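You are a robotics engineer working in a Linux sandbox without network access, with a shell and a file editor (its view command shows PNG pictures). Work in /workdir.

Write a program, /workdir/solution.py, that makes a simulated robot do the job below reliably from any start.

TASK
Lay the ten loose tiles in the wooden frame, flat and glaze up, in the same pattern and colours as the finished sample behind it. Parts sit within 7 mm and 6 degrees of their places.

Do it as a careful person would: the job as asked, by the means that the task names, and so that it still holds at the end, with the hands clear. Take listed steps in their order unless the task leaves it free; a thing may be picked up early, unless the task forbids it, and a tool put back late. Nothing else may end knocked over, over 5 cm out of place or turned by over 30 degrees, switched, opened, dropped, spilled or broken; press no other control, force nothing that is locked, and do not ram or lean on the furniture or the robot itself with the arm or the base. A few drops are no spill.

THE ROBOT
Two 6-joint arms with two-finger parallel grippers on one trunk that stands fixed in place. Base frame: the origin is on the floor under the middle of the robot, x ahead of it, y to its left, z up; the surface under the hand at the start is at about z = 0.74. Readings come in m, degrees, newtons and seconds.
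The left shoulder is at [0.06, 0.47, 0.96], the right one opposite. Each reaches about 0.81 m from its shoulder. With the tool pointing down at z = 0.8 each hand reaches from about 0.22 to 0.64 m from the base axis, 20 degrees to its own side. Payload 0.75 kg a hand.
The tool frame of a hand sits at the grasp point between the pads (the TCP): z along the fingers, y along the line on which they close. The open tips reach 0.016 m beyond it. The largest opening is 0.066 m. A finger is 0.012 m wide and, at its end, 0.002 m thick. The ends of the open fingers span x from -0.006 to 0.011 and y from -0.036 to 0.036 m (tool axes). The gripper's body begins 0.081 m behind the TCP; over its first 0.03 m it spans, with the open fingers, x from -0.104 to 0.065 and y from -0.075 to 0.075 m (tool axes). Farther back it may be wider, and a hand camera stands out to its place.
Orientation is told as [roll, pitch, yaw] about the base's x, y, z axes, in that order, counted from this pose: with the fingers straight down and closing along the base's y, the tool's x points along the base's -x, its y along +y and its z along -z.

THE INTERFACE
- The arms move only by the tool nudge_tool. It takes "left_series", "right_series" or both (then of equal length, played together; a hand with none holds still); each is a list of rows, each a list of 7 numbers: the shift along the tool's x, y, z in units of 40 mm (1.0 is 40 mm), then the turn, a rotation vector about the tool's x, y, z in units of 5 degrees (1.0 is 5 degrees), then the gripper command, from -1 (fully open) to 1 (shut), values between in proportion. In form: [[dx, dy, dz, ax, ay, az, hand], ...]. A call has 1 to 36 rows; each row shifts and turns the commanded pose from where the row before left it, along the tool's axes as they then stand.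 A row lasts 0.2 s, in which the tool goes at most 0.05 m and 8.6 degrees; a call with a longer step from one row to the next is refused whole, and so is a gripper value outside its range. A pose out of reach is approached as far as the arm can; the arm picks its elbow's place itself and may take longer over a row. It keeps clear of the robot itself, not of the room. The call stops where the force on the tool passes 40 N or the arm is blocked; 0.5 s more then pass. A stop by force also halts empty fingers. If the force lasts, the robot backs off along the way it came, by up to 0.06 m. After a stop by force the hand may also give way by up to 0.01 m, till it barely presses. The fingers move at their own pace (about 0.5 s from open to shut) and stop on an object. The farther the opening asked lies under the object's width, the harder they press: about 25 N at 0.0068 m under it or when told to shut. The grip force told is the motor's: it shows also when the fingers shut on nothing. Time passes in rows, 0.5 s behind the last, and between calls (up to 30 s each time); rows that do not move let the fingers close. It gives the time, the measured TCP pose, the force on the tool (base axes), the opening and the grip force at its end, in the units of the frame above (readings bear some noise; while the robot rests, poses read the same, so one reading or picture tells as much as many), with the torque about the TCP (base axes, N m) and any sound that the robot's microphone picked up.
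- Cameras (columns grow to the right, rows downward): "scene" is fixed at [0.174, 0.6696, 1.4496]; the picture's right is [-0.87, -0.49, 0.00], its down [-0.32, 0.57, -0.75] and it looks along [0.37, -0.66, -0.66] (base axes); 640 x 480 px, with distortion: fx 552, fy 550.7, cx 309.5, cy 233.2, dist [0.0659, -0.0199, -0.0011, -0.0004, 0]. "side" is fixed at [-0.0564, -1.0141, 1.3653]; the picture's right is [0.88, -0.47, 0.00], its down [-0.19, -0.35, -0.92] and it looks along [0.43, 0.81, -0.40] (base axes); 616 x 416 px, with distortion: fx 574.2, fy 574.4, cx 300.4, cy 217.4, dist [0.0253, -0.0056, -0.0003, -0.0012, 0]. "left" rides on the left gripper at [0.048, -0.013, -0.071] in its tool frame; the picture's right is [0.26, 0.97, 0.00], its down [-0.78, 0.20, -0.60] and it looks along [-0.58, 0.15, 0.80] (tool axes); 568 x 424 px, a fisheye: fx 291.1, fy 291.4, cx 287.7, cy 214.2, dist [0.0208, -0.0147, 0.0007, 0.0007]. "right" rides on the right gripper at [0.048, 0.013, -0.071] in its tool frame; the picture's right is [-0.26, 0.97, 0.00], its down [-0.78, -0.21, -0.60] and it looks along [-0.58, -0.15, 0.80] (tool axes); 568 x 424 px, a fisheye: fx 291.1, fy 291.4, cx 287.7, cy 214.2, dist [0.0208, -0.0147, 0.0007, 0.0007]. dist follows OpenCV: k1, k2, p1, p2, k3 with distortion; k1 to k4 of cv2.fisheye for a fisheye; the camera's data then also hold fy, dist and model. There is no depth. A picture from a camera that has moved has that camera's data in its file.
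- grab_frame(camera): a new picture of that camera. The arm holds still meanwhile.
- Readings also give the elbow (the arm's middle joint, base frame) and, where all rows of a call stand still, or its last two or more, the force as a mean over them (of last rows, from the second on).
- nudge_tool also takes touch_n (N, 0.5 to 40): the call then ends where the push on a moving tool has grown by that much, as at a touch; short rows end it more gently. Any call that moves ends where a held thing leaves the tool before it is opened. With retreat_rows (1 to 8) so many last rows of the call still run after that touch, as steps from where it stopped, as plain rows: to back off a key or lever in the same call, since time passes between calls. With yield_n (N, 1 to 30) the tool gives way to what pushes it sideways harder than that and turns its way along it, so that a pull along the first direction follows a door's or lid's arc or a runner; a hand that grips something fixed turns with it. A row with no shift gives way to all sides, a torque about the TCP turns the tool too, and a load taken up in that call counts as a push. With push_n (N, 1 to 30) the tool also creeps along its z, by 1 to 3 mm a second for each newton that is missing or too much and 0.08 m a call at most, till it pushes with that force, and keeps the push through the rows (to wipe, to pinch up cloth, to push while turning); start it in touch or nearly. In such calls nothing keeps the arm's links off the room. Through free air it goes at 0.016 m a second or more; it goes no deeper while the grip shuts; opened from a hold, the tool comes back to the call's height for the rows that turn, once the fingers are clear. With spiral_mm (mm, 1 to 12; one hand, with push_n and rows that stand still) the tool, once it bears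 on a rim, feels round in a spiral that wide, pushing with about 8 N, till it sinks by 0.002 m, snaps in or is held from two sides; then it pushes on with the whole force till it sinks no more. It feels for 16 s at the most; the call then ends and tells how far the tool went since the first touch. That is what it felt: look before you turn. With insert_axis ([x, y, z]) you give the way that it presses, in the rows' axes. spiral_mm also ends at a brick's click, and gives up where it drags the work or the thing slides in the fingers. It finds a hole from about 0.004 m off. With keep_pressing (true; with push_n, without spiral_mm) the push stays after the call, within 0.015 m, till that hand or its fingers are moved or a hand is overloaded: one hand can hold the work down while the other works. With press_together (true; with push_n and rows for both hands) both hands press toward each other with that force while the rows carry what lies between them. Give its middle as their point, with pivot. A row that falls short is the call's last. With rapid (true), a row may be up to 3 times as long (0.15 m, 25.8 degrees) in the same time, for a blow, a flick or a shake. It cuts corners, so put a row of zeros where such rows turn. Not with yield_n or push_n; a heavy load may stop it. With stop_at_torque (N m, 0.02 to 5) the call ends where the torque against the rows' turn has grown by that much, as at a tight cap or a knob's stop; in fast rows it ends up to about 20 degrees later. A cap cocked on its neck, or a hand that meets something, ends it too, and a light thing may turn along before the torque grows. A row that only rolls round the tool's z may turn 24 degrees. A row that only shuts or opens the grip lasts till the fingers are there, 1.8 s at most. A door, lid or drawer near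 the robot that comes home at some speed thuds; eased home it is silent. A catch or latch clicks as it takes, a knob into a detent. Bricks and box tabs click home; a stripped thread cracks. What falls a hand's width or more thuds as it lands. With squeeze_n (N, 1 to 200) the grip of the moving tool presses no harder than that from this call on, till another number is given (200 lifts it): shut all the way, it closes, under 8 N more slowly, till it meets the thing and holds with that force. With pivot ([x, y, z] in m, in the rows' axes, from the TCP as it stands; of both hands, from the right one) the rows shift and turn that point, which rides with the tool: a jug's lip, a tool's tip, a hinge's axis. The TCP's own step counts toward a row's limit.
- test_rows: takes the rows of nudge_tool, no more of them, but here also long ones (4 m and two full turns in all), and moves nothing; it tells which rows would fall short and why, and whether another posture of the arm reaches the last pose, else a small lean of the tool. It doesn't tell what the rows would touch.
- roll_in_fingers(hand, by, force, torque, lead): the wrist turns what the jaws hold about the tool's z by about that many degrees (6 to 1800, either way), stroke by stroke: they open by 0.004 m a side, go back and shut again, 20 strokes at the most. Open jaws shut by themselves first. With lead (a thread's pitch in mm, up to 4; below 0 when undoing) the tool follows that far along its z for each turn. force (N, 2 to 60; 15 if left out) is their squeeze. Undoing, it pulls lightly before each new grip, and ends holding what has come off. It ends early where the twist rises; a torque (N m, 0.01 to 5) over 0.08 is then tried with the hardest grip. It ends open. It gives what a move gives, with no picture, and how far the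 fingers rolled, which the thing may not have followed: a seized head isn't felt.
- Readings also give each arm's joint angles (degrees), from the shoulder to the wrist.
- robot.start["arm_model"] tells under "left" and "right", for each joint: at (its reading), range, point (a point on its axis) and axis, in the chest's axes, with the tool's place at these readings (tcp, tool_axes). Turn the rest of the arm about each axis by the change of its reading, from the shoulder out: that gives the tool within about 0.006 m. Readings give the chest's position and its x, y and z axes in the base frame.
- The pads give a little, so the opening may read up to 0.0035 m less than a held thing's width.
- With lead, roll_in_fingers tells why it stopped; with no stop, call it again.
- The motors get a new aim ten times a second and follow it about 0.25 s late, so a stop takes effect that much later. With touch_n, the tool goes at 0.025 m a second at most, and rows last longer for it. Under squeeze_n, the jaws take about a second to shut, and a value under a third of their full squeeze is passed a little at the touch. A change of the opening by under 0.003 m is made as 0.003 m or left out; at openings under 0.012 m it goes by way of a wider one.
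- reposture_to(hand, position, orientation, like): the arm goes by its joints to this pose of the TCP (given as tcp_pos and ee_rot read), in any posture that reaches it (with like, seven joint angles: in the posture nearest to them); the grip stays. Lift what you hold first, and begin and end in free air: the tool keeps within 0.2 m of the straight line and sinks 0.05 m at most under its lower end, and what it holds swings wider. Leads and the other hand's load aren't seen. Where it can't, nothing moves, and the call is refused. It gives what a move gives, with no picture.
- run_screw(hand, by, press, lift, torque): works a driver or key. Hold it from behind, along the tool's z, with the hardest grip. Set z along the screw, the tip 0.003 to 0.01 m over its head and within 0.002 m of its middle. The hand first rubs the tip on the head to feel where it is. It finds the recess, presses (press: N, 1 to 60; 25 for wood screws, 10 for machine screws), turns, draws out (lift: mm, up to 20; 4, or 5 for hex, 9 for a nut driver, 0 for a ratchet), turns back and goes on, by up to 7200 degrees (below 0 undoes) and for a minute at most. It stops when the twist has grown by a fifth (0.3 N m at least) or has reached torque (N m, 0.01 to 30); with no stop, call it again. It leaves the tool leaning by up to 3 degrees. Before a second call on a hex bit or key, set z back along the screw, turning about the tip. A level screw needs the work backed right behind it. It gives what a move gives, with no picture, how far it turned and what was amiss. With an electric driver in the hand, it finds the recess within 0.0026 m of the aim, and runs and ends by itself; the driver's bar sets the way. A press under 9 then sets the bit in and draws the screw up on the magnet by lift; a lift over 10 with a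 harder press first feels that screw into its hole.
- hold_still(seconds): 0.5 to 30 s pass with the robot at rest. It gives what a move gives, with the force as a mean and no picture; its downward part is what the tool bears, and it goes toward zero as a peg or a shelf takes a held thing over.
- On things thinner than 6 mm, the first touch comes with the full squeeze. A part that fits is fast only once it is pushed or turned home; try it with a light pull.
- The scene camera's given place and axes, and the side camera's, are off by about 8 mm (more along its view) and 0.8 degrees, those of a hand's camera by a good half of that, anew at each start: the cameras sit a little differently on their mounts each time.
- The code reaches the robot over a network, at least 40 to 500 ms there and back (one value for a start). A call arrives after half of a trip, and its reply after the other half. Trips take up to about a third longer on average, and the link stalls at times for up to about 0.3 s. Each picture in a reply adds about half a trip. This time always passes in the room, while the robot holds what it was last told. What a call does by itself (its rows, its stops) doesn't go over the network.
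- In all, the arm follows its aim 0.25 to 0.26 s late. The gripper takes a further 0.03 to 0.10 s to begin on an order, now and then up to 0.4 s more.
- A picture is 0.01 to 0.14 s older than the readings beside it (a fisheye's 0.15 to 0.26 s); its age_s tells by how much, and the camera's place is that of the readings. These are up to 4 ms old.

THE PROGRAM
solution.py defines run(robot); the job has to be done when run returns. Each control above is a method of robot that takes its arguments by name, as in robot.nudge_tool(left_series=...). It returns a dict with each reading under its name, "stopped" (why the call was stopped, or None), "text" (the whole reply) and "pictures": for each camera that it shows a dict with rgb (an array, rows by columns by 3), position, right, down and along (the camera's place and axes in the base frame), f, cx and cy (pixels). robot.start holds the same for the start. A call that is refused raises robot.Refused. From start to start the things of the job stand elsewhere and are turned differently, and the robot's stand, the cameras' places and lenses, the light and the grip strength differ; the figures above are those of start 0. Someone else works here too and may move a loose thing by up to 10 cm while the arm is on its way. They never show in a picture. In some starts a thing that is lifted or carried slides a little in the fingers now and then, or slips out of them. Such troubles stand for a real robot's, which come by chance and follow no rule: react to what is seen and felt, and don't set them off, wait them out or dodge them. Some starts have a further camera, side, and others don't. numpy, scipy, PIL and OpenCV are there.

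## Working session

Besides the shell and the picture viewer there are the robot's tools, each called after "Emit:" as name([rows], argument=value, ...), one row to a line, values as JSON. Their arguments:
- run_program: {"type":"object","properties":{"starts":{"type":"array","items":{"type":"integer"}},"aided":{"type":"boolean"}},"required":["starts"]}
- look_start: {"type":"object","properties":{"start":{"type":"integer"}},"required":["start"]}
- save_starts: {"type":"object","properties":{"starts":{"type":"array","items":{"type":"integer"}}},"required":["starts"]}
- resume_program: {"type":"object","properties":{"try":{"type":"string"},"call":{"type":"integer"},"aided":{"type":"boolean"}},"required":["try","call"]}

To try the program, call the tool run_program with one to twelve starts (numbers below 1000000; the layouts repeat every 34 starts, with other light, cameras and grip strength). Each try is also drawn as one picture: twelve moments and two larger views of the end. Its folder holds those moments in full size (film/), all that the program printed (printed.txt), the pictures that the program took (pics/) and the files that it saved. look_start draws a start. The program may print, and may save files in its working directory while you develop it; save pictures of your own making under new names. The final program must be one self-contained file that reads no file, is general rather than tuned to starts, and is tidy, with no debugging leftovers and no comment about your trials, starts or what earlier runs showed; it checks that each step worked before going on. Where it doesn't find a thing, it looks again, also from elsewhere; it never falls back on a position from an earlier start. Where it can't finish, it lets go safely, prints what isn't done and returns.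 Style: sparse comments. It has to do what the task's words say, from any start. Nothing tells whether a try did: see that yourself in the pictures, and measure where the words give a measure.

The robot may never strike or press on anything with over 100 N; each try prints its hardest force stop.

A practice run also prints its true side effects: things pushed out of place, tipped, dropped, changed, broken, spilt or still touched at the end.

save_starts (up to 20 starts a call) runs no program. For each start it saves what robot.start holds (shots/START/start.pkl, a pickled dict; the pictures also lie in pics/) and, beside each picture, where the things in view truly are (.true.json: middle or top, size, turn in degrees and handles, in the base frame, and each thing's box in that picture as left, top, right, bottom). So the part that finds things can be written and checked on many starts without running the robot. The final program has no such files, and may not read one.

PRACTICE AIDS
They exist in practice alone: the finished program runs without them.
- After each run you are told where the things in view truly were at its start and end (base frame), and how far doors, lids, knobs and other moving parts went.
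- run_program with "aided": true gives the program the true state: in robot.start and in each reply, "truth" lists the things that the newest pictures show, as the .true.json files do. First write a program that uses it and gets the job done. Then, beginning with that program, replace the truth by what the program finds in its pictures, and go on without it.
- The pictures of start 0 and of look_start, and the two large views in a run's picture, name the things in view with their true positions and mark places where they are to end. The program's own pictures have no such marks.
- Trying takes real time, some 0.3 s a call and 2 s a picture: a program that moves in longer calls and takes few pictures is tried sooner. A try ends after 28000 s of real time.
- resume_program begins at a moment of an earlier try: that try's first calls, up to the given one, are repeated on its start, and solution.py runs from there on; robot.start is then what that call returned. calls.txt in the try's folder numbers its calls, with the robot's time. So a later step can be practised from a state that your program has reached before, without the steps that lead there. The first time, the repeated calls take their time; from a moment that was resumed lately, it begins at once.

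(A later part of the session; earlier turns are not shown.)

Emit:
run_program(starts=[30,34,35,36,37,38,39,42,48,58,59,43], aided=true)

```text
start 30: the program ran to its end; ended at 527 s after 364 calls; force stops 0; side effects: none; picture: runs/022_start30/film.png
truly, at the start (base frame, m): oblong tile middle [0.465, 0.195, 0.757], turned -87.0 degrees; square tile middle [0.5, 0.31, 0.757], turned -85.0 degrees; oblong tile middle [0.55, -0.275, 0.757], turned -92.0 degrees; oblong tile middle [0.635, 0.195, 0.757], turned -93.0 degrees; oblong tile middle [0.635, -0.275, 0.757], turned -88.0 degrees; oblong tile middle [0.465, -0.275, 0.757], turned -86.0 degrees; oblong tile middle [0.55, 0.195, 0.757], turned -91.0 degrees; square tile middle [0.595, 0.31, 0.757], turned -94.0 degrees; square tile middle [0.595, -0.39, 0.757], turned -87.0 degrees; square tile middle [0.5, -0.39, 0.757], turned -96.0 degrees; wooden frame middle [0.545, -0.04, 0.761], turned -90.0 degrees; tile kit board middle [0.555, -0.04, 0.746], turned -90.0 degrees
truly, at the end (base frame, m): oblong tile middle [0.467, 0.012, 0.769], turned -90.0 degrees; square tile middle [0.466, -0.067, 0.769], turned -90.0 degrees; oblong tile middle [0.597, -0.017, 0.769], turned 179.0 degrees; oblong tile middle [0.546, 0.038, 0.769], turned 0.0 degrees; oblong tile middle [0.571, -0.093, 0.769], turned -90.0 degrees; oblong tile middle [0.493, -0.119, 0.769], turned 0.0 degrees; oblong tile middle [0.521, -0.042, 0.769], turned -89.0 degrees; square tile middle [0.623, 0.039, 0.769], turned -90.0 degrees; square tile middle [0.623, -0.068, 0.769], turned -91.0 degrees; square tile middle [0.624, -0.119, 0.769], turned -90.0 degrees
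All tiles are laid.
calls 364 clock 527.0

start 34: the program ran to its end; ended at 561 s after 388 calls; force stops 0; side effects: none; picture: runs/022_start34/film.png
truly, at the start (base frame, m): oblong tile middle [0.465, 0.245, 0.757], turned -87.0 degrees; square tile middle [0.5, 0.36, 0.757], turned -85.0 degrees; oblong tile middle [0.55, -0.225, 0.757], turned -92.0 degrees; oblong tile middle [0.635, 0.245, 0.757], turned -93.0 degrees; oblong tile middle [0.635, -0.225, 0.757], turned -88.0 degrees; oblong tile middle [0.465, -0.225, 0.757], turned -86.0 degrees; oblong tile middle [0.563, 0.227, 0.757], turned -85.0 degrees; square tile middle [0.61, 0.362, 0.757], turned 53.0 degrees; square tile middle [0.595, -0.34, 0.757], turned -87.0 degrees; square tile middle [0.495, -0.317, 0.757], turned 95.0 degrees; wooden frame middle [0.545, 0.01, 0.761], turned -90.0 degrees; tile kit board middle [0.555, 0.01, 0.746], turned -90.0 degrees
truly, at the end (base frame, m): oblong tile middle [0.468, 0.063, 0.769], turned -90.0 degrees; square tile middle [0.468, -0.013, 0.769], turned -90.0 degrees; oblong tile middle [0.596, 0.037, 0.769], turned 0.0 degrees; oblong tile middle [0.546, 0.088, 0.769], turned 0.0 degrees; oblong tile middle [0.574, -0.04, 0.769], turned -90.0 degrees; oblong tile middle [0.493, -0.067, 0.769], turned 0.0 degrees; oblong tile middle [0.52, 0.012, 0.769], turned -89.0 degrees; square tile middle [0.623, 0.089, 0.769], turned 90.0 degrees; square tile middle [0.624, -0.014, 0.769], turned -90.0 degrees; square tile middle [0.624, -0.067, 0.769], turned 90.0 degrees
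All tiles are laid.
calls 388 clock 560.5

start 35: the program ran to its end; ended at 531 s after 378 calls; force stops 0; side effects: none; picture: runs/022_start35/film.png
truly, at the start (base frame, m): oblong tile middle [0.465, 0.245, 0.757], turned -87.0 degrees; square tile middle [0.5, 0.36, 0.757], turned -85.0 degrees; oblong tile middle [0.55, -0.225, 0.757], turned -92.0 degrees; oblong tile middle [0.635, 0.245, 0.757], turned -93.0 degrees; oblong tile middle [0.635, -0.225, 0.757], turned -88.0 degrees; oblong tile middle [0.457, -0.209, 0.757], turned -91.0 degrees; oblong tile middle [0.55, 0.245, 0.757], turned -91.0 degrees; square tile middle [0.595, 0.36, 0.757], turned -94.0 degrees; square tile middle [0.595, -0.34, 0.757], turned -87.0 degrees; square tile middle [0.5, -0.34, 0.757], turned -96.0 degrees; wooden frame middle [0.545, 0.01, 0.761], turned -90.0 degrees; tile kit board middle [0.555, 0.01, 0.746], turned -90.0 degrees
truly, at the end (base frame, m): oblong tile middle [0.467, 0.063, 0.769], turned -90.0 degrees; square tile middle [0.467, -0.014, 0.769], turned -91.0 degrees; oblong tile middle [0.597, 0.036, 0.769], turned 1.0 degrees; oblong tile middle [0.547, 0.089, 0.769], turned 0.0 degrees; oblong tile middle [0.572, -0.042, 0.769], turned -89.0 degrees; oblong tile middle [0.492, -0.068, 0.769], turned 180.0 degrees; oblong tile middle [0.521, 0.013, 0.769], turned -89.0 degrees; square tile middle [0.624, 0.088, 0.769], turned -90.0 degrees; square tile middle [0.623, -0.013, 0.769], turned -89.0 degrees; square tile middle [0.623, -0.067, 0.769], turned -91.0 degrees
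All tiles are laid.
calls 378 clock 531.1

start 36: the program ran to its end; ended at 618 s after 357 calls; force stops 0; side effects: none; picture: runs/022_start36/film.png
truly, at the start (base frame, m): oblong tile middle [0.465, 0.245, 0.757], turned -87.0 degrees; square tile middle [0.5, 0.36, 0.757], turned -85.0 degrees; oblong tile middle [0.55, -0.225, 0.757], turned -92.0 degrees; oblong tile middle [0.635, 0.245, 0.757], turned -93.0 degrees; oblong tile middle [0.635, -0.225, 0.757], turned -88.0 degrees; oblong tile middle [0.465, -0.225, 0.757], turned -86.0 degrees; oblong tile middle [0.55, 0.245, 0.757], turned -91.0 degrees; square tile middle [0.595, 0.36, 0.757], turned -94.0 degrees; square tile middle [0.595, -0.34, 0.757], turned -87.0 degrees; square tile middle [0.488, -0.35, 0.757], turned 176.0 degrees; wooden frame middle [0.545, 0.01, 0.761], turned -90.0 degrees; tile kit board middle [0.555, 0.01, 0.746], turned -90.0 degrees
truly, at the end (base frame, m): oblong tile middle [0.468, 0.063, 0.769], turned -90.0 degrees; square tile middle [0.467, -0.014, 0.769], turned -90.0 degrees; oblong tile middle [0.597, 0.036, 0.769], turned 1.0 degrees; oblong tile middle [0.546, 0.089, 0.769], turned 0.0 degrees; oblong tile middle [0.572, -0.042, 0.769], turned -90.0 degrees; oblong tile middle [0.493, -0.066, 0.769], turned 0.0 degrees; oblong tile middle [0.521, 0.013, 0.769], turned -89.0 degrees; square tile middle [0.623, 0.088, 0.769], turned -89.0 degrees; square tile middle [0.624, -0.014, 0.769], turned -90.0 degrees; square tile middle [0.622, -0.068, 0.769], turned 180.0 degrees
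All tiles are laid.
calls 357 clock 618.0

start 37: the program ran to its end; ended at 504 s after 386 calls; force stops 0; side effects: none; picture: runs/022_start37/film.png
truly, at the start (base frame, m): oblong tile middle [0.465, 0.245, 0.757], turned -87.0 degrees; square tile middle [0.486, 0.377, 0.757], turned 170.0 degrees; oblong tile middle [0.55, -0.225, 0.757], turned -92.0 degrees; oblong tile middle [0.635, 0.245, 0.757], turned -93.0 degrees; oblong tile middle [0.645, -0.261, 0.757], turned -14.0 degrees; oblong tile middle [0.465, -0.225, 0.757], turned -86.0 degrees; oblong tile middle [0.55, 0.245, 0.757], turned -91.0 degrees; square tile middle [0.595, 0.36, 0.757], turned -94.0 degrees; square tile middle [0.595, -0.34, 0.757], turned -87.0 degrees; square tile middle [0.5, -0.34, 0.757], turned -96.0 degrees; wooden frame middle [0.545, 0.01, 0.761], turned -90.0 degrees; tile kit board middle [0.555, 0.01, 0.746], turned -90.0 degrees
truly, at the end (base frame, m): oblong tile middle [0.468, 0.063, 0.769], turned -90.0 degrees; square tile middle [0.467, -0.013, 0.769], turned -180.0 degrees; oblong tile middle [0.597, 0.037, 0.769], turned 2.0 degrees; oblong tile middle [0.547, 0.089, 0.769], turned 0.0 degrees; oblong tile middle [0.573, -0.042, 0.769], turned 90.0 degrees; oblong tile middle [0.493, -0.068, 0.769], turned 0.0 degrees; oblong tile middle [0.522, 0.012, 0.769], turned -89.0 degrees; square tile middle [0.623, 0.089, 0.769], turned -90.0 degrees; square tile middle [0.624, -0.013, 0.769], turned -90.0 degrees; square tile middle [0.623, -0.067, 0.769], turned -90.0 degrees
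All tiles are laid.
calls 386 clock 503.8

start 38: the program ran to its end; ended at 554 s after 390 calls; force stops 0; side effects: none; picture: runs/022_start38/film.png
truly, at the start (base frame, m): oblong tile middle [0.465, 0.245, 0.757], turned -87.0 degrees; square tile middle [0.5, 0.36, 0.757], turned -85.0 degrees; oblong tile middle [0.543, -0.185, 0.757], turned -80.0 degrees; oblong tile middle [0.635, 0.245, 0.757], turned -93.0 degrees; oblong tile middle [0.635, -0.225, 0.757], turned -88.0 degrees; oblong tile middle [0.465, -0.225, 0.757], turned -86.0 degrees; oblong tile middle [0.55, 0.245, 0.757], turned -91.0 degrees; square tile middle [0.595, 0.36, 0.757], turned -94.0 degrees; square tile middle [0.595, -0.34, 0.757], turned -87.0 degrees; square tile middle [0.493, -0.35, 0.757], turned -23.0 degrees; wooden frame middle [0.545, 0.01, 0.761], turned -90.0 degrees; tile kit board middle [0.555, 0.01, 0.746], turned -90.0 degrees
truly, at the end (base frame, m): oblong tile middle [0.467, 0.063, 0.769], turned -89.0 degrees; square tile middle [0.467, -0.013, 0.769], turned -90.0 degrees; oblong tile middle [0.598, 0.039, 0.769], turned 0.0 degrees; oblong tile middle [0.548, 0.089, 0.769], turned 0.0 degrees; oblong tile middle [0.572, -0.042, 0.769], turned -90.0 degrees; oblong tile middle [0.493, -0.067, 0.769], turned 0.0 degrees; oblong tile middle [0.522, 0.012, 0.769], turned -90.0 degrees; square tile middle [0.624, 0.089, 0.769], turned -90.0 degrees; square tile middle [0.624, -0.014, 0.769], turned -90.0 degrees; square tile middle [0.623, -0.068, 0.769], turned 1.0 degrees
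All tiles are laid.
calls 390 clock 553.9

start 39: the program ran to its end; ended at 587 s after 374 calls; force stops 0; side effects: none; picture: runs/022_start39/film.png
truly, at the start (base frame, m): oblong tile middle [0.465, 0.195, 0.757], turned -87.0 degrees; square tile middle [0.5, 0.31, 0.757], turned -85.0 degrees; oblong tile middle [0.55, -0.275, 0.757], turned -92.0 degrees; oblong tile middle [0.635, 0.195, 0.757], turned -93.0 degrees; oblong tile middle [0.635, -0.275, 0.757], turned -88.0 degrees; oblong tile middle [0.462, -0.294, 0.757], turned -69.0 degrees; oblong tile middle [0.55, 0.195, 0.757], turned -91.0 degrees; square tile middle [0.577, 0.307, 0.757], turned 34.0 degrees; square tile middle [0.585, -0.385, 0.757], turned 144.0 degrees; square tile middle [0.5, -0.39, 0.757], turned -96.0 degrees; wooden frame middle [0.545, -0.04, 0.761], turned -90.0 degrees; tile kit board middle [0.555, -0.04, 0.746], turned -90.0 degrees
truly, at the end (base frame, m): oblong tile middle [0.467, 0.011, 0.769], turned -90.0 degrees; square tile middle [0.467, -0.069, 0.769], turned -91.0 degrees; oblong tile middle [0.598, -0.016, 0.769], turned 180.0 degrees; oblong tile middle [0.548, 0.036, 0.769], turned 1.0 degrees; oblong tile middle [0.574, -0.094, 0.769], turned -90.0 degrees; oblong tile middle [0.492, -0.12, 0.769], turned -1.0 degrees; oblong tile middle [0.522, -0.042, 0.769], turned -90.0 degrees; square tile middle [0.624, 0.036, 0.769], turned 0.0 degrees; square tile middle [0.624, -0.067, 0.769], turned 180.0 degrees; square tile middle [0.623, -0.121, 0.769], turned -90.0 degrees
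All tiles are laid.
calls 374 clock 586.8

start 42: the program ran to its end; ended at 773 s after 608 calls; force stops 0; side effects: none; picture: runs/022_start42/film.png
truly, at the start (base frame, m): oblong tile middle [0.515, 0.245, 0.757], turned -87.0 degrees; square tile middle [0.55, 0.36, 0.757], turned -85.0 degrees; oblong tile middle [0.6, -0.225, 0.757], turned -92.0 degrees; oblong tile middle [0.685, 0.245, 0.757], turned -93.0 degrees; oblong tile middle [0.685, -0.225, 0.757], turned -88.0 degrees; oblong tile middle [0.497, -0.225, 0.757], turned -175.0 degrees; oblong tile middle [0.6, 0.245, 0.757], turned -91.0 degrees; square tile middle [0.639, 0.346, 0.757], turned -100.0 degrees; square tile middle [0.626, -0.348, 0.757], turned 74.0 degrees; square tile middle [0.55, -0.34, 0.757], turned -96.0 degrees; wooden frame middle [0.595, 0.01, 0.761], turned -90.0 degrees; tile kit board middle [0.605, 0.01, 0.746], turned -90.0 degrees
truly, at the end (base frame, m): oblong tile middle [0.518, 0.063, 0.769], turned -89.0 degrees; square tile middle [0.518, -0.013, 0.769], turned -88.0 degrees; oblong tile middle [0.649, 0.037, 0.769], turned 1.0 degrees; oblong tile middle [0.599, 0.089, 0.769], turned 0.0 degrees; oblong tile middle [0.624, -0.04, 0.769], turned -91.0 degrees; oblong tile middle [0.543, -0.068, 0.769], turned 180.0 degrees; oblong tile middle [0.572, 0.012, 0.769], turned -91.0 degrees; square tile middle [0.674, 0.089, 0.769], turned -90.0 degrees; square tile middle [0.674, -0.014, 0.769], turned 89.0 degrees; square tile middle [0.675, -0.065, 0.769], turned -90.0 degrees
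All tiles are laid.
calls 608 clock 772.5

start 48: the program ran to its end; ended at 680 s after 539 calls; force stops 0; side effects: none; picture: runs/022_start48/film.png
truly, at the start (base frame, m): oblong tile middle [0.515, 0.245, 0.757], turned -87.0 degrees; square tile middle [0.55, 0.36, 0.757], turned -85.0 degrees; oblong tile middle [0.6, -0.225, 0.757], turned -92.0 degrees; oblong tile middle [0.685, 0.245, 0.757], turned -93.0 degrees; oblong tile middle [0.685, -0.225, 0.757], turned -88.0 degrees; oblong tile middle [0.506, -0.209, 0.757], turned 65.0 degrees; oblong tile middle [0.6, 0.245, 0.757], turned -91.0 degrees; square tile middle [0.639, 0.368, 0.757], turned -35.0 degrees; square tile middle [0.645, -0.34, 0.757], turned -87.0 degrees; square tile middle [0.55, -0.34, 0.757], turned -96.0 degrees; wooden frame middle [0.595, 0.01, 0.761], turned -90.0 degrees; tile kit board middle [0.605, 0.01, 0.746], turned -90.0 degrees
truly, at the end (base frame, m): oblong tile middle [0.517, 0.062, 0.769], turned -90.0 degrees; square tile middle [0.517, -0.015, 0.769], turned -90.0 degrees; oblong tile middle [0.647, 0.039, 0.769], turned -180.0 degrees; oblong tile middle [0.596, 0.089, 0.769], turned 0.0 degrees; oblong tile middle [0.624, -0.041, 0.769], turned -90.0 degrees; oblong tile middle [0.543, -0.067, 0.769], turned 0.0 degrees; oblong tile middle [0.571, 0.013, 0.769], turned -89.0 degrees; square tile middle [0.673, 0.089, 0.769], turned 0.0 degrees; square tile middle [0.674, -0.014, 0.769], turned -90.0 degrees; square tile middle [0.674, -0.066, 0.769], turned -90.0 degrees
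All tiles are laid.
calls 539 clock 679.6

start 58: the program ran to its end; ended at 696 s after 540 calls; force stops 0; side effects: none; picture: runs/022_start58/film.png
truly, at the start (base frame, m): oblong tile middle [0.515, 0.245, 0.757], turned -87.0 degrees; square tile middle [0.55, 0.36, 0.757], turned -85.0 degrees; oblong tile middle [0.6, -0.225, 0.757], turned -92.0 degrees; oblong tile middle [0.685, 0.245, 0.757], turned -93.0 degrees; oblong tile middle [0.685, -0.225, 0.757], turned -88.0 degrees; oblong tile middle [0.515, -0.225, 0.757], turned -86.0 degrees; oblong tile middle [0.6, 0.245, 0.757], turned -91.0 degrees; square tile middle [0.645, 0.36, 0.757], turned -94.0 degrees; square tile middle [0.645, -0.34, 0.757], turned -87.0 degrees; square tile middle [0.55, -0.34, 0.757], turned -96.0 degrees; tile backer board middle [0.0, -0.95, 0.83], turned 90.0 degrees; wooden frame middle [0.595, 0.01, 0.761], turned -90.0 degrees; tile kit board middle [0.605, 0.01, 0.746], turned -90.0 degrees
truly, at the end (base frame, m): oblong tile middle [0.518, 0.061, 0.769], turned -90.0 degrees; square tile middle [0.517, -0.015, 0.769], turned -90.0 degrees; oblong tile middle [0.648, 0.034, 0.769], turned 1.0 degrees; oblong tile middle [0.598, 0.086, 0.769], turned 1.0 degrees; oblong tile middle [0.623, -0.045, 0.769], turned -91.0 degrees; oblong tile middle [0.543, -0.068, 0.769], turned 0.0 degrees; oblong tile middle [0.572, 0.01, 0.769], turned -89.0 degrees; square tile middle [0.674, 0.085, 0.769], turned -89.0 degrees; square tile middle [0.674, -0.016, 0.769], turned -90.0 degrees; square tile middle [0.672, -0.07, 0.769], turned -91.0 degrees
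All tiles are laid.
calls 540 clock 695.7

start 59: the program ran to its end; ended at 890 s after 627 calls; force stops 1, the hardest at 40 N; side effects: none; picture: runs/022_start59/film.png
truly, at the start (base frame, m): oblong tile middle [0.515, 0.245, 0.757], turned -87.0 degrees; square tile middle [0.55, 0.36, 0.757], turned -85.0 degrees; oblong tile middle [0.583, -0.192, 0.757], turned -90.0 degrees; oblong tile middle [0.685, 0.245, 0.757], turned -93.0 degrees; oblong tile middle [0.685, -0.225, 0.757], turned -88.0 degrees; oblong tile middle [0.515, -0.225, 0.757], turned -86.0 degrees; oblong tile middle [0.6, 0.245, 0.757], turned -91.0 degrees; square tile middle [0.645, 0.36, 0.757], turned -94.0 degrees; square tile middle [0.645, -0.34, 0.757], turned -87.0 degrees; square tile middle [0.54, -0.327, 0.757], turned 161.0 degrees; tile backer board middle [0.0, -0.95, 0.83], turned 90.0 degrees
truly, at the end (base frame, m): oblong tile middle [0.515, 0.245, 0.757], turned -87.0 degrees; square tile middle [0.55, 0.36, 0.757], turned -85.0 degrees; oblong tile middle [0.647, 0.038, 0.769], turned 1.0 degrees; oblong tile middle [0.592, 0.088, 0.769], turned 0.0 degrees; oblong tile middle [0.674, -0.223, 0.757], turned -97.0 degrees; oblong tile middle [0.515, -0.225, 0.757], turned -86.0 degrees; oblong tile middle [0.6, 0.245, 0.757], turned -91.0 degrees; square tile middle [0.671, 0.088, 0.769], turned -89.0 degrees; square tile middle [0.674, -0.012, 0.769], turned -89.0 degrees; square tile middle [0.673, -0.068, 0.769], turned 178.0 degrees
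Stopped, as the green tile at row 2, column 3 would not go in. Not laid: the green tile at row 2, column 3; the green tile at row 3, column 2; the green tile at row 4, column 1; the blue tile at row 4, column 3; the white tile at row 3, column 4.
calls 627 clock 889.8

start 43: the program ran to its end; ended at 663 s after 420 calls; force stops 0; side effects: none; picture: runs/022_start43/film.png
truly, at the start (base frame, m): oblong tile middle [0.465, 0.195, 0.757], turned -87.0 degrees; square tile middle [0.486, 0.33, 0.757], turned -41.0 degrees; oblong tile middle [0.55, -0.275, 0.757], turned -92.0 degrees; oblong tile middle [0.635, 0.195, 0.757], turned -93.0 degrees; oblong tile middle [0.635, -0.275, 0.757], turned -88.0 degrees; oblong tile middle [0.465, -0.275, 0.757], turned -86.0 degrees; oblong tile middle [0.55, 0.195, 0.757], turned -91.0 degrees; square tile middle [0.595, 0.31, 0.757], turned -94.0 degrees; square tile middle [0.608, -0.387, 0.757], turned 8.0 degrees; square tile middle [0.5, -0.39, 0.757], turned -96.0 degrees; wooden frame middle [0.545, -0.04, 0.761], turned -90.0 degrees; tile kit board middle [0.555, -0.04, 0.746], turned -90.0 degrees
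truly, at the end (base frame, m): oblong tile middle [0.468, 0.011, 0.769], turned -89.0 degrees; square tile middle [0.467, -0.067, 0.769], turned 0.0 degrees; oblong tile middle [0.598, -0.016, 0.769], turned 179.0 degrees; oblong tile middle [0.548, 0.037, 0.769], turned 0.0 degrees; oblong tile middle [0.574, -0.092, 0.769], turned -90.0 degrees; oblong tile middle [0.493, -0.119, 0.769], turned 0.0 degrees; oblong tile middle [0.521, -0.042, 0.769], turned -91.0 degrees; square tile middle [0.624, 0.037, 0.769], turned -89.0 degrees; square tile middle [0.624, -0.068, 0.769], turned 0.0 degrees; square tile middle [0.624, -0.119, 0.769], turned -90.0 degrees
All tiles are laid.
calls 420 clock 662.5
```

```bash
cd /workdir/dev && python3 ev.py 022
```

```text
022_start30 pick 13 push 2 search 1 insp 1 nofit 0 frame ([0.545, -0.04], -90.0) {'the arm fell short': 1, 'the fingers did not get down': 1, 'the held thing left the tool': 1, 'the fingers are not round th': 1}
     worst 3.0 mm 1 deg tilt 0 dz 0 OK [364 527s] END cpu 53.79
022_start34 pick 11 push 5 search 0 insp 1 nofit 0 frame ([0.545, 0.01], -90.0) {}
     worst 3.6 mm 1 deg tilt 0 dz 0 OK [388 560s] END cpu 51.39
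022_start35 pick 11 push 3 search 0 insp 1 nofit 0 frame ([0.545, 0.01], -90.0) {}
     worst 3.6 mm 1 deg tilt 0 dz 0 OK [378 531s] END cpu 49.74
022_start36 pick 12 push 3 search 1 insp 1 nofit 0 frame ([0.545, 0.01], -90.0) {'something has moved': 1}
     worst 3.6 mm 1 deg tilt 0 dz 0 OK [357 618s] END cpu 51.17
022_start37 pick 12 push 5 search 0 insp 1 nofit 0 frame ([0.545, 0.01], -90.0) {'the arm fell short': 1}
     worst 3.6 mm 2 deg tilt 0 dz 0 OK [386 504s] END cpu 50.87
022_start38 pick 11 push 5 search 0 insp 1 nofit 0 frame ([0.545, 0.01], -90.0) {}
     worst 3.6 mm 1 deg tilt 0 dz 0 OK [390 554s] END cpu 52.46
022_start39 pick 10 push 5 search 0 insp 1 nofit 0 frame ([0.545, -0.042], -90.0) {}
     worst 3.0 mm 1 deg tilt 0 dz 0 OK [374 587s] END cpu 49.65
022_start42 pick 11 push 23 search 0 insp 1 nofit 0 frame ([0.596, 0.01], -90.0) {'the tile is not over its pla': 1}
     worst 3.2 mm 2 deg tilt 0 dz 0 OK [608 772s] END cpu 65.45
022_start43 pick 11 push 8 search 2 insp 1 nofit 0 frame ([0.545, -0.04], -90.0) {'something has moved': 1, 'the held thing left the tool': 1}
     worst 3.2 mm 1 deg tilt 0 dz 0 OK [420 662s] END cpu 54.12
022_start48 pick 11 push 17 search 0 insp 1 nofit 0 frame ([0.595, 0.01], -90.0) {'the tile is not over its pla': 1}
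     worst 3.6 mm 1 deg tilt 0 dz 0 OK [539 680s] END cpu 59.07
022_start58 pick 11 push 18 search 0 insp 1 nofit 0 frame ([0.595, 0.008], -90.0) {}
     worst 3.6 mm 1 deg tilt 0 dz 0 OK [540 696s] END cpu 58.37
022_start59 pick 31 push 17 search 1 insp 0 nofit 1 frame ([0.595, 0.01], -90.0) {'the force on the tool passed': 1, 'the fingers are not round th': 24, 'something has moved': 1}
     worst 377.4 mm 86 deg tilt 0 dz 12 FAIL [627 890s] END cpu 58.08
```

```bash
cd /workdir/runs/022_start59 && grep -n "SURVEY" -A24 log.txt | cut -c1-190 | grep -v "^.*<-"; grep -n "force on the tool" log.txt | cut -c1-200; n=$(grep -n "not round" log.txt | head -1 | cut -d: -f1); sed -n "$((n-14)),$((n+22))p" log.txt | cut -c1-200
```

```text
14:[18 46s] SURVEY frame [605.6, -4.7, 764.0] -0.06 readings 3 
15-   G2#0(5.2,235.7,-7.0 y88.9 t0.0 fit0.59/6) true+(-0.2,-0.7,0.0 y0.1 t0)[0.36 0.18 2.   0.07] 
16-   W2#1(-11.8,-203.5,-7.0 y90.0 t0.0 fit0.90/16) true+(-0.2,1.5,0.0 y-0.0 t0)[2.   0.11 0.01 0.01] 
17-   B1#2(50.7,-353.1,-7.0 y2.4 t0.0 fit0.00/0) true+(-0.7,3.1,0.0 y0.6 t0)[0.36 0.   0.   2.  ] 
18-   W2#3(90.5,235.5,-7.0 y86.8 t0.0 fit0.80/7) true+(-0.5,-0.5,0.0 y0.2 t0)[2.   0.08 0.01 0.02] 
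19-   G2#4(91.1,-237.4,-7.0 y92.2 t0.0 fit0.80/7) true+(-1.1,2.4,0.0 y-0.2 t0)[0.36 0.   2.   0.  ] 
20-   W2#5(-80.2,-237.0,-7.0 y94.2 t0.0 fit0.89/12) true+(0.2,2.0,0.0 y-0.2 t0)[2.   0.09 0.02 0.01] 
21-   Y1#6(-54.9,-340.0,-7.0 y69.8 t0.0 fit0.00/0) true+(-0.1,3.0,0.0 y1.2 t0)[0.36 2.   0.   0.  ] 
22-   B1#7(-45.7,351.8,-7.0 y4.9 t0.0 fit0.52/3) true+(0.7,-1.8,0.0 y0.1 t0)[0.36 0.   0.   2.  ] 
23-   G2#8(-81.0,235.8,-7.0 y93.7 t0.0 fit0.57/4) true+(1.0,-0.8,0.0 y-0.7 t0)[0.36 0.   2.   0.05] 
24-   Y1#9(50.4,351.5,-7.0 y86.2 t0.0 fit0.66/3) true+(-0.4,-1.5,0.0 y-0.2 t0)[0.36 2.   0.05 0.  ]
25-[18 46s] left err [0.57, 0.05, -0.31, -1.11, -2.02, -0.21] [-2.6, 0.3, 8.68] [-0.06, -0.34, 0.04] [2.41, -14.88, 1.11]
26-[18 46s] right err [-0.02, 0.35, -0.44, 1.12, 5.24, -0.85] [-3.45, -6.34, 5.54] [-0.06, 0.23, -0.01] [27.33, -20.51, 2.99]
27-[18 46s] 
38-[18 46s] PICK left Y1#9(50.4,351.5,-7.0 y86.2 t0.0 fit0.66/3) true+(-0.4,-1.5,0.0 y-0.2 t0) az-3 lean47 cost 2.64 pt [0.0, 11.0, 0.0] open 66.0
192:[345 498s] STOP stopped in row 8 (right hand): the force on the tool passed its limit at 40 N (the readings are from after the stop); the commanded pose is now the measured one
193:[345 498s] UPSET stopped in row 8 (right hand): the force on the tool passed its limit at 40 N (the readings are from after the stop); the commanded pose is now the measured one
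[350 505s]   look r fit 0.75 tip [122.5, -267.3, 38.9] G2#4(83.8,-235.0,-7.0 y85.6 t0.0 fit0.66/12) true+(-1.8,2.0,0.0 y-1.6 t0)
[354 510s]   look r fit 0.66 tip [121.6, -268.2, -6.1] G2#4(83.7,-235.0,-7.0 y85.4 t0.0 fit0.47/41) true+(-1.7,2.0,0.0 y-1.4 t0)
[358 515s]   look r fit 0.76 tip [111.9, -268.4, 37.4] G2#4(83.2,-235.3,-7.0 y85.2 t0.0 fit0.58/22) true+(-2.2,2.3,0.0 y-1.2 t0)
[358 515s] PUSH right G2#4(83.2,-235.3,-7.0 y85.2 t0.0 fit0.58/22) true+(-2.2,2.3,0.0 y-1.2 t0) az16 lean37 cost 0.32 dir173 len5.0 at [-39.0, -25.0, 0.3]
[360 517s]   look r fit 0.75 tip [118.4, -280.1, 38.5] G2#4(82.6,-235.4,-7.0 y85.1 t0.0 fit0.57/15) true+(-1.6,2.4,0.0 y-1.1 t0)
[365 523s]   look r fit 0.61 tip [119.5, -277.3, -5.7] G2#4(83.7,-237.2,-7.0 y85.0 t0.0 fit0.41/42) true+(-2.7,4.2,0.0 y-1.0 t0)
[369 528s]   look r fit 0.75 tip [112.2, -278.2, 40.2] G2#4(82.8,-235.4,-7.0 y85.0 t0.0 fit0.58/18) true+(-1.8,2.4,0.0 y-1.0 t0)
[369 528s] PUSH right G2#4(82.8,-235.4,-7.0 y85.0 t0.0 fit0.58/18) true+(-1.8,2.4,0.0 y-1.0 t0) az16 lean37 cost 0.31 dir173 len4.0 at [-36.0, -25.0, 0.3]
[371 530s]   look r fit 0.76 tip [117.3, -276.1, 38.8] G2#4(82.4,-235.5,-7.0 y84.9 t0.0 fit0.60/15) true+(-1.4,2.5,0.0 y-0.9 t0)
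[377 537s]   look r fit 0.61 tip [118.7, -275.0, -6.3] G2#4(83.5,-236.0,-7.0 y85.2 t0.0 fit0.39/42) true+(-2.5,3.0,0.0 y-1.2 t0)
[380 541s]   look r fit 0.76 tip [109.6, -274.0, 38.6] G2#4(82.1,-235.3,-7.0 y84.2 t0.0 fit0.55/21) true+(-3.1,2.3,0.0 y-1.2 t0)
[380 541s] PICK right G2#4(82.1,-235.3,-7.0 y84.2 t0.0 fit0.55/21) true+(-3.1,2.3,0.0 y-1.2 t0) az83 lean41 cost 2.8 pt [-34.0, 0.0, 0.0] open 66.0
[382 545s]   look r fit 0.66 tip [79.8, -271.7, 38.1] G2#4(82.3,-233.6,-7.0 y83.5 t0.0 fit0.56/36) true+(-3.3,0.6,0.0 y-0.5 t0)
[388 554s]   look r fit 0.66 tip [87.4, -265.2, 27.4] G2#4(81.7,-234.3,-7.0 y83.1 t0.0 fit0.63/37) true+(-2.7,1.3,0.0 y-0.1 t0)
[388 554s] UPSET the fingers are not round the tile
[388 554s] RECOVER
[390 557s]   look r fit 0.76 tip [91.5, -264.7, 77.1]
[390 557s] PICK right G2#4(81.3,-234.4,-7.0 y83.0 t0.0 fit0.57/10) true+(-2.3,1.4,0.0 y-0.0 t0) az82 lean47 cost 2.83 pt [-34.0, 0.0, 0.0] open 66.0
[392 559s]   look r fit 0.79 tip [86.4, -265.5, 76.1] G2#4(80.8,-234.5,-7.0 y82.9 t0.0 fit0.53/10) true+(-1.8,1.5,0.0 y0.1 t0)
[398 571s]   look r fit 0.66 tip [86.0, -267.6, 23.8] G2#4(81.0,-235.0,-7.0 y82.8 t0.0 fit0.63/32) true+(-2.0,2.0,0.0 y0.2 t0)
[398 571s] UPSET the fingers are not round the tile
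[398 571s] RECOVER
[400 573s]   look r fit 0.79 tip [90.8, -267.6, 71.2]
[400 573s] PICK right G2#4(80.5,-234.8,-7.0 y82.7 t0.0 fit0.57/10) true+(-1.5,1.8,0.0 y0.3 t0) az82 lean41 cost 3.04 pt [-34.0, 0.0, 0.0] open 66.0
[402 576s]   look r fit 0.77 tip [82.6, -265.5, 67.5] G2#4(80.5,-234.7,-7.0 y82.7 t0.0 fit0.57/10) true+(-1.5,1.7,0.0 y0.3 t0)
[408 586s]   look r fit 0.63 tip [84.0, -267.5, 20.8] G2#4(80.1,-235.3,-7.0 y82.7 t0.0 fit0.57/36) true+(-1.1,2.3,0.0 y0.3 t0)
[408 586s] UPSET the fingers are not round the tile
[408 586s] RECOVER
[410 588s]   look r fit 0.77 tip [91.2, -266.2, 69.2]
[410 588s] PICK right G2#4(80.2,-235.0,-7.0 y82.7 t0.0 fit0.61/10) true+(-1.2,2.0,0.0 y0.3 t0) az82 lean41 cost 2.98 pt [-34.0, 0.0, 0.0] open 66.0
[412 591s]   look r fit 0.76 tip [81.7, -266.9, 59.7] G2#4(80.1,-234.7,-7.0 y82.8 t0.0 fit0.64/10) true+(-1.1,1.7,0.0 y0.2 t0)
[418 600s]   look r fit 0.62 tip [84.4, -268.0, 21.6] G2#4(79.8,-235.2,-7.0 y82.8 t0.0 fit0.51/36) true+(-0.8,2.2,0.0 y0.2 t0)
[418 600s] UPSET the fingers are not round the tile
[418 600s] RECOVER
[420 603s]   look r fit 0.76 tip [88.0, -266.8, 66.7]
[420 603s] PICK right G2#4(79.8,-234.9,-7.0 y82.7 t0.0 fit0.64/10) true+(-0.8,1.9,0.0 y0.3 t0) az82 lean41 cost 3.38 pt [-34.0, 0.0, 0.0] open 66.0
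[422 605s]   look r fit 0.76 tip [81.8, -267.4, 61.9] G2#4(79.9,-234.8,-7.0 y82.7 t0.0 fit0.63/10) true+(-0.9,1.8,0.0 y0.3 t0)
```

```bash
cd /workdir/runs/022_start59 && sed -n "184,198p" log.txt | cut -c1-200; awk '$1>=334 && $1<=400' moves.txt | cut -c1-220; grep -n "^\[*38[3-7]\|^345\|^34[0-6]" replies.txt | cut -c1-420 | head; cd /workdir/dev; cat mont.py; python3 mont.py 022_start59 382 388 390 398
```

```text
[327 469s]   look r fit 0.62 tip [30.1, -76.4, 5.5] Y1#6(65.6,-77.4,5.0 y89.6 t0.0 fit0.69/5) true+(-0.6,0.4,0.0 y-0.6 t0)
[331 475s]   look r fit 0.60 tip [44.6, -76.1, 39.4] Y1#6(78.0,-78.0,5.0 y88.7 t0.0 fit0.58/24) true+(-0.0,-0.0,0.0 y-0.7 t0)
[331 475s] PUSH right G2#4(89.4,-235.9,-7.0 y93.3 t0.0 fit0.62/4) true+(0.6,0.9,0.0 y-1.3 t0) az15 lean37 cost 0.51 dir-178 len17.0 at [-39.0, -25.0, 0.3]
[333 478s]   look r fit 0.70 tip [130.0, -281.7, 35.9] G2#4(90.1,-235.9,-7.0 y92.6 t0.0 fit0.49/15) true+(-0.1,0.9,0.0 y-0.6 t0)
[337 483s]   look r fit 0.64 tip [131.9, -274.6, -5.5] G2#4(89.6,-233.5,-7.0 y92.6 t0.0 fit0.49/36) true+(0.4,-1.5,0.0 y-0.6 t0)
[341 489s]   look r fit 0.73 tip [108.7, -277.6, 38.0] G2#4(82.9,-234.7,-7.0 y84.6 t0.0 fit0.56/22) true+(-0.9,1.7,0.0 y-0.6 t0)
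[341 489s] PICK right G2#4(82.9,-234.7,-7.0 y84.6 t0.0 fit0.56/22) true+(-0.9,1.7,0.0 y-0.6 t0) az83 lean47 cost 2.58 pt [-34.0, 0.0, 0.0] open 66.0
[343 493s]   look r fit 0.67 tip [80.0, -270.2, 39.4] G2#4(85.8,-233.8,-7.0 y85.3 t0.0 fit0.42/34) true+(-3.8,0.8,0.0 y-1.3 t0)
[345 498s] STOP stopped in row 8 (right hand): the force on the tool passed its limit at 40 N (the readings are from after the stop); the commanded pose is now the measured one
[345 498s] UPSET stopped in row 8 (right hand): the force on the tool passed its limit at 40 N (the readings are from after the stop); the commanded pose is now the measured one
[345 498s] RECOVER
[347 499s]   look r fit 0.66 tip [93.0, -267.6, 45.2]
[347 499s] PUSH right G2#4(86.2,-233.9,-7.0 y85.4 t0.0 fit0.47/13) true+(-4.2,0.9,0.0 y-1.4 t0) az16 lean37 cost 0.57 dir173 len6.0 at [-30.0, -25.0, 0.3]
[350 505s]   look r fit 0.75 tip [122.5, -267.3, 38.9] G2#4(83.8,-235.0,-7.0 y85.6 t0.0 fit0.66/12) true+(-1.8,2.0,0.0 y-1.6 t0)
[354 510s]   look r fit 0.66 tip [121.6, -268.2, -6.1] G2#4(83.7,-235.0,-7.0 y85.4 t0.0 fit0.47/41) true+(-1.7,2.0,0.0 y-1.4 t0)
334 r 1 dq [0.64, 3.5, -0.9, -0.9, -3.07, 1.5] miss [0.09, 0.18, -0.43, 0.22, 0.15, -0.28] lag [-0.31, 0.31, 0.87, 0.24, 0.49, -0.28] mm [0.69, 1.72, 0.47] q5 24
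335 r 1 dq [-0.12, 0.39, -0.03, 0.0, 0.0, 0.0] miss [0.1, -0.0, 0.14, 0.08, -0.4, -0.21] lag [0.04, 0.29, 1.01, 0.32, 0.1, -0.5] mm [0.06, 1.42, -0.11] q5 23
336 r 0 dq [-0.11, 1.26, -0.73, 0.0, 0.0, 0.0] miss [0.07, 0.01, -0.09, -0.5, 0.02, 0.68] lag [0.11, 0.3, 0.92, -0.18, 0.11, 0.18] mm [0.43, 0.14, 0.53] q5 23
338 r 0 dq [0.63, -2.39, 4.33, 0.0, 0.0, 0.0] miss [-0.08, -0.27, 0.18, -0.19, -0.32, 0.01] lag [-0.32, 1.99, 0.43, -0.37, -0.21, 0.19] mm [1.29, -0.81, 2.54] q5 23
339 r 0 dq [0.37, -1.29, 2.64, 0.0, 0.0, 0.0] miss [-0.06, -0.05, -0.24, -0.11, 0.29, 0.01] lag [-0.39, 1.94, -0.02, -0.48, 0.08, 0.2] mm [0.9, -0.71, 1.57] q5 23
340 r 1 dq [-0.08, -5.33, 2.54, 0.0, 0.0, 0.0] miss [-0.06, -0.12, 0.3, 0.42, 0.04, -0.29] lag [0.02, 2.11, 0.48, -0.06, 0.13, -0.09] mm [-1.37, -0.4, -0.78] q5 23
342 r 1 dq [-12.25, 13.36, -21.85, 53.02, 40.62, -98.51] miss [0.04, -0.27, 0.29, -0.23, -0.18, -0.13] lag [0.15, 0.09, 1.12, -0.56, -0.35, 0.1] mm [-0.08, -0.28, 0.66] q5 64
344 r 1 dq [-0.01, 5.69, -5.02, 0.73, 0.41, -0.71] miss [0.0, -2.91, -0.45, -0.14, 0.33, 0.01] lag [0.15, -2.71, 0.53, -0.48, 0.14, 0.22] mm [9.37, 1.07, 33.92] q5 65
345 r 1 dq [-0.0, 3.75, -0.51, 0.0, 0.0, 0.0] miss [-0.07, -3.88, 0.08, 0.02, 0.18, -0.46] lag [0.0, 0.0, 0.0, 0.0, 0.0, 0.0] mm [11.1, 0.6, 41.89] q5 65
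346 r 1 dq [0.0, 0.0, 0.0, 0.0, 0.0, 0.0] miss [0.0, -0.02, 0.09, 0.01, -0.04, 0.01] lag [0.0, -0.02, 0.09, 0.01, -0.04, 0.01] mm [-0.14, -0.02, -0.28] q5 65
349 r 1 dq [12.67, -12.45, 20.75, -51.96, -39.08, 99.29] miss [0.04, 0.19, -0.25, -0.04, 0.44, 0.12] lag [-0.11, 0.36, 0.48, -0.04, 0.27, 0.14] mm [-0.67, 0.13, -1.4] q5 26
351 r 1 dq [-0.05, 2.68, 1.3, -0.24, -4.19, 0.16] miss [0.07, 0.05, -0.2, -0.47, 0.18, 0.44] lag [0.22, 0.4, -0.29, -0.47, 0.55, 0.46] mm [0.36, 0.1, 0.38] q5 22
352 r 1 dq [0.0, 0.52, -0.26, 0.0, 0.0, 0.0] miss [0.01, -0.07, 0.24, -0.1, -0.32, 0.07] lag [0.23, 0.31, 0.68, -0.58, 0.23, 0.53] mm [-0.08, -0.01, -0.13] q5 22
353 r 0 dq [-0.0, 1.35, -0.88, 0.0, 0.0, 0.0] miss [-0.0, 0.13, -0.32, 0.1, 0.11, -0.18] lag [0.23, 0.45, 0.36, -0.48, 0.34, 0.35] mm [0.82, 0.4, 0.32] q5 22
355 r 0 dq [0.39, -1.68, 3.01, 0.0, 0.0, 0.0] miss [-0.1, -0.17, 0.32, 0.12, -0.66, -0.09] lag [-0.21, 2.1, 0.28, -0.36, -0.31, 0.26] mm [1.09, -0.54, 1.13] q5 21
356 r 0 dq [0.08, 0.01, 0.15, 0.0, 0.0, 0.0] miss [-0.07, -0.07, -0.06, -0.11, -0.0, 0.11] lag [-0.28, 2.03, 0.23, -0.47, -0.32, 0.36] mm [0.86, -0.72, 1.18] q5 21
357 r 1 dq [-0.11, -5.37, 2.63, 0.0, 0.0, 0.0] miss [0.05, 0.11, -0.13, 0.21, 0.41, -0.21] lag [0.21, 2.34, -0.13, -0.26, 0.1, 0.15] mm [-1.1, 0.53, -1.25] q5 22
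359 r 1 dq [-1.01, 0.99, -2.69, 0.45, 2.52, -0.33] miss [-0.22, -0.17, 0.5, 0.32, -0.34, 0.03] lag [-0.03, 0.24, 1.1, -0.03, -0.47, 0.26] mm [-0.52, -2.11, -0.81] q5 24
361 r 1 dq [0.23, 3.42, -0.29, -0.66, -3.12, 0.33] miss [0.04, 0.15, -0.37, 0.08, 0.07, 0.08] lag [-0.17, 0.42, 0.56, 0.07, 0.42, 0.12] mm [1.09, 0.94, 0.64] q5 21
362 r 1 dq [-0.05, 0.4, -0.01, 0.0, 0.0, 0.0] miss [0.01, -0.05, -0.08, 0.08, -0.49, -0.22] lag [0.11, 0.35, 0.48, 0.14, -0.07, -0.1] mm [1.91, 0.98, 2.13] q5 20
363 r 1 dq [-0.03, -0.06, 0.42, 0.0, 0.0, 0.0] miss [0.04, 0.03, -0.0, -0.57, 0.22, 0.61] lag [0.15, 2.33, -0.02, -0.43, 0.15, 0.51] mm [-0.56, -0.67, -0.78] q5 21
364 r 0 dq [0.04, 1.37, -0.99, 0.0, 0.0, 0.0] miss [0.05, 0.06, -0.11, -0.04, -0.11, -0.23] lag [-0.13, 0.43, 0.56, -0.47, 0.04, 0.28] mm [0.58, 0.7, 0.29] q5 20
366 r 0 dq [0.23, -1.85, 3.36, 0.0, 0.0, 0.0] miss [-0.1, -0.04, -0.27, 0.3, 0.1, -0.18] lag [-0.23, 2.24, -0.26, -0.17, 0.14, 0.1] mm [1.49, -0.18, 2.01] q5 21
367 r 0 dq [0.06, 0.05, 0.22, 0.0, 0.0, 0.0] miss [-0.04, 0.08, -0.21, 0.09, -0.29, -0.34] lag [-0.26, 0.44, -0.48, -0.07, -0.15, -0.23] mm [1.85, 0.31, 1.09] q5 20
368 r 1 dq [-0.11, -5.39, 2.6, 0.0, 0.0, 0.0] miss [0.1, 0.16, -0.75, -0.4, 0.82, 0.72] lag [0.22, 2.41, -0.72, -0.47, 0.67, 0.49] mm [0.92, 0.73, 1.53] q5 21
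370 r 1 dq [-0.02, 2.11, -4.4, 0.85, 3.27, -0.8] miss [-0.04, -0.08, -0.04, 0.19, 0.61, 0.02] lag [0.18, 0.37, 0.23, -0.14, 0.45, 0.25] mm [-1.38, -0.63, -0.15] q5 25
372 r 1 dq [0.06, 3.29, 0.24, -0.51, -4.06, 0.31] miss [-0.0, -0.0, 0.25, -0.1, 0.57, 0.08] lag [-0.12, 0.36, -0.09, -0.11, 0.95, 0.12] mm [-2.92, -1.26, -2.87] q5 22
373 r 1 dq [0.02, 0.67, -0.98, 0.0, 0.0, 0.0] miss [0.06, -0.2, 0.24, -0.8, -0.79, 0.89] lag [-0.06, 0.16, 0.79, -0.92, 0.17, 1.01] mm [1.9, 0.15, 2.44] q5 21
374 r 1 dq [0.04, 0.02, 0.32, 0.0, 0.0, 0.0] miss [-0.0, 0.23, 0.22, 0.3, -0.22, -0.48] lag [-0.13, 0.39, 0.23, -0.61, -0.05, 0.53] mm [-1.43, 0.03, -3.75] q5 21
375 r 0 dq [-0.04, 1.07, -0.92, 0.0, 0.0, 0.0] miss [0.01, -0.16, 0.11, 0.08, 0.16, -0.13] lag [0.17, 0.23, 0.91, -0.53, 0.11, 0.39] mm [-0.58, 0.08, 0.83] q5 21
376 r 0 dq [-0.02, 0.2, -0.22, 0.0, 0.0, 0.0] miss [0.02, -0.02, 0.07, 0.01, -0.05, -0.06] lag [0.2, 0.21, 0.98, -0.52, 0.06, 0.34] mm [-0.24, 0.24, -0.14] q5 21
378 r 0 dq [0.35, -1.57, 2.8, 0.0, 0.0, 0.0] miss [-0.04, -0.11, 0.05, -0.02, -0.15, 0.25] lag [-0.17, 2.06, 0.16, -0.54, -0.09, 0.59] mm [0.67, -0.21, 1.24] q5 20
379 r 1 dq [-0.11, -5.37, 2.59, 0.0, 0.0, 0.0] miss [0.11, -0.08, -0.01, -0.06, 0.51, -0.06] lag [0.25, 2.1, 0.09, -0.6, 0.42, 0.53] mm [-1.55, 0.53, -0.18] q5 21
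381 r 1 dq [-10.93, 13.53, -25.79, 46.12, 43.81, -92.94] miss [-0.14, 0.48, -0.78, -0.13, 0.23, 0.04] lag [0.01, 0.8, -0.03, -0.46, 0.1, 0.26] mm [1.55, -1.52, -1.1] q5 65
383 r 1 dq [0.43, 2.75, 0.42, 0.92, -2.7, -1.61] miss [0.05, -0.65, 0.07, -0.03, -0.05, 0.21] lag [-0.17, 0.05, -0.4, -0.36, 0.34, 0.44] mm [1.71, 0.69, 6.54] q5 62
384 r 1 dq [-0.04, 1.22, -0.49, 0.0, 0.0, 0.0] miss [0.08, -1.47, -0.09, 0.11, -0.25, -0.43] lag [0.17, -1.31, 0.21, -0.25, 0.1, 0.01] mm [5.88, 1.68, 16.81] q5 62
385 r 1 dq [-0.08, 1.31, 0.44, 0.0, 0.0, 0.0] miss [0.04, -1.0, 0.94, 0.07, -0.25, -0.22] lag [0.17, -1.52, 0.56, -0.18, -0.15, -0.21] mm [-0.01, 0.32, 5.67] q5 62
386 r 0 dq [-0.03, 2.52, -1.9, 0.0, 0.0, 0.0] miss [0.04, -2.75, 0.44, 0.2, -0.18, 0.02] lag [0.21, -3.79, 1.28, 0.02, -0.33, -0.19] mm [7.79, 1.87, 27.95] q5 62
387 r 0 dq [-0.07, 2.65, -0.17, 0.0, 0.0, 0.0] miss [0.08, -3.3, 0.44, 0.3, -0.13, -0.39] lag [0.29, -4.1, 1.72, 0.32, -0.46, -0.58] mm [9.23, 2.78, 34.24] q5 61
389 r 1 dq [-0.0, -1.65, 1.13, 0.0, 0.0, 0.0] miss [-0.06, -4.04, 1.08, -0.06, 0.37, -0.01] lag [0.23, -2.62, 1.25, 0.25, -0.1, -0.59] mm [4.37, 0.21, 38.04] q5 62
391 r 1 dq [-1.61, 3.56, 2.21, 5.99, 1.37, -3.1] miss [0.19, -3.31, -0.19, -0.11, -0.27, -0.2] lag [0.33, -4.46, 0.59, -0.44, -0.4, 0.04] mm [9.22, 2.53, 36.79] q5 63
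393 r 1 dq [-0.17, 6.59, -0.24, 0.96, -1.54, -2.11] miss [0.05, -3.21, 0.61, 0.66, -0.8, -0.96] lag [0.28, -4.41, 1.69, 0.32, -0.43, -0.73] mm [10.38, 2.22, 32.84] q5 61
394 r 1 dq [-0.1, 3.33, 0.12, 0.0, 0.0, 0.0] miss [0.08, -2.83, 0.08, 0.0, 0.09, 0.1] lag [0.32, -4.45, 1.48, 0.33, -0.34, -0.63] mm [7.82, 1.91, 30.22] q5 61
395 r 1 dq [-0.09, 2.89, -0.2, 0.0, 0.0, 0.0] miss [0.1, -2.49, 0.06, -0.13, -0.14, 0.28] lag [0.36, -4.47, 1.39, 0.2, -0.47, -0.36] mm [7.6, 1.47, 26.26] q5 61
396 r 0 dq [-0.06, 4.08, -1.24, 0.0, 0.0, 0.0] miss [0.04, -2.67, 0.48, -0.08, -0.09, 0.02] lag [0.4, -4.76, 1.86, 0.12, -0.56, -0.34] mm [6.96, 0.96, 26.07] q5 60
397 r 0 dq [-0.02, 2.61, -0.39, 0.0, 0.0, 0.0] miss [-0.05, -2.72, -0.02, 0.15, -0.0, -0.24] lag [0.35, -4.42, 1.84, 0.27, -0.57, -0.57] mm [9.48, 0.9, 30.07] q5 60
399 r 1 dq [-0.0, -2.18, 1.49, 0.0, 0.0, 0.0] miss [-0.03, -3.21, 0.35, -0.29, 0.36, 0.41] lag [0.32, -2.53, 0.78, -0.02, -0.21, -0.16] mm [5.22, 0.03, 32.48] q5 61
import cv2,numpy as np,sys
d=sys.argv[1]; ims=[cv2.imread('/workdir/runs/%s/v%03d.jpg'%(d,int(n))) for n in sys.argv[2:]]
ims=[cv2.resize(i,(568,424)) if i is not None else np.zeros((424,568,3),np.uint8) for i in ims]
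for i,n in zip(ims,sys.argv[2:]): cv2.putText(i,n,(5,415),0,0.7,(0,255,255),2)
if len(ims)%2: ims.append(ims[0]*0)
cv2.imwrite('/workdir/view/a.png',np.vstack([np.hstack(ims[k:k+2]) for k in range(0,len(ims),2)]))
```

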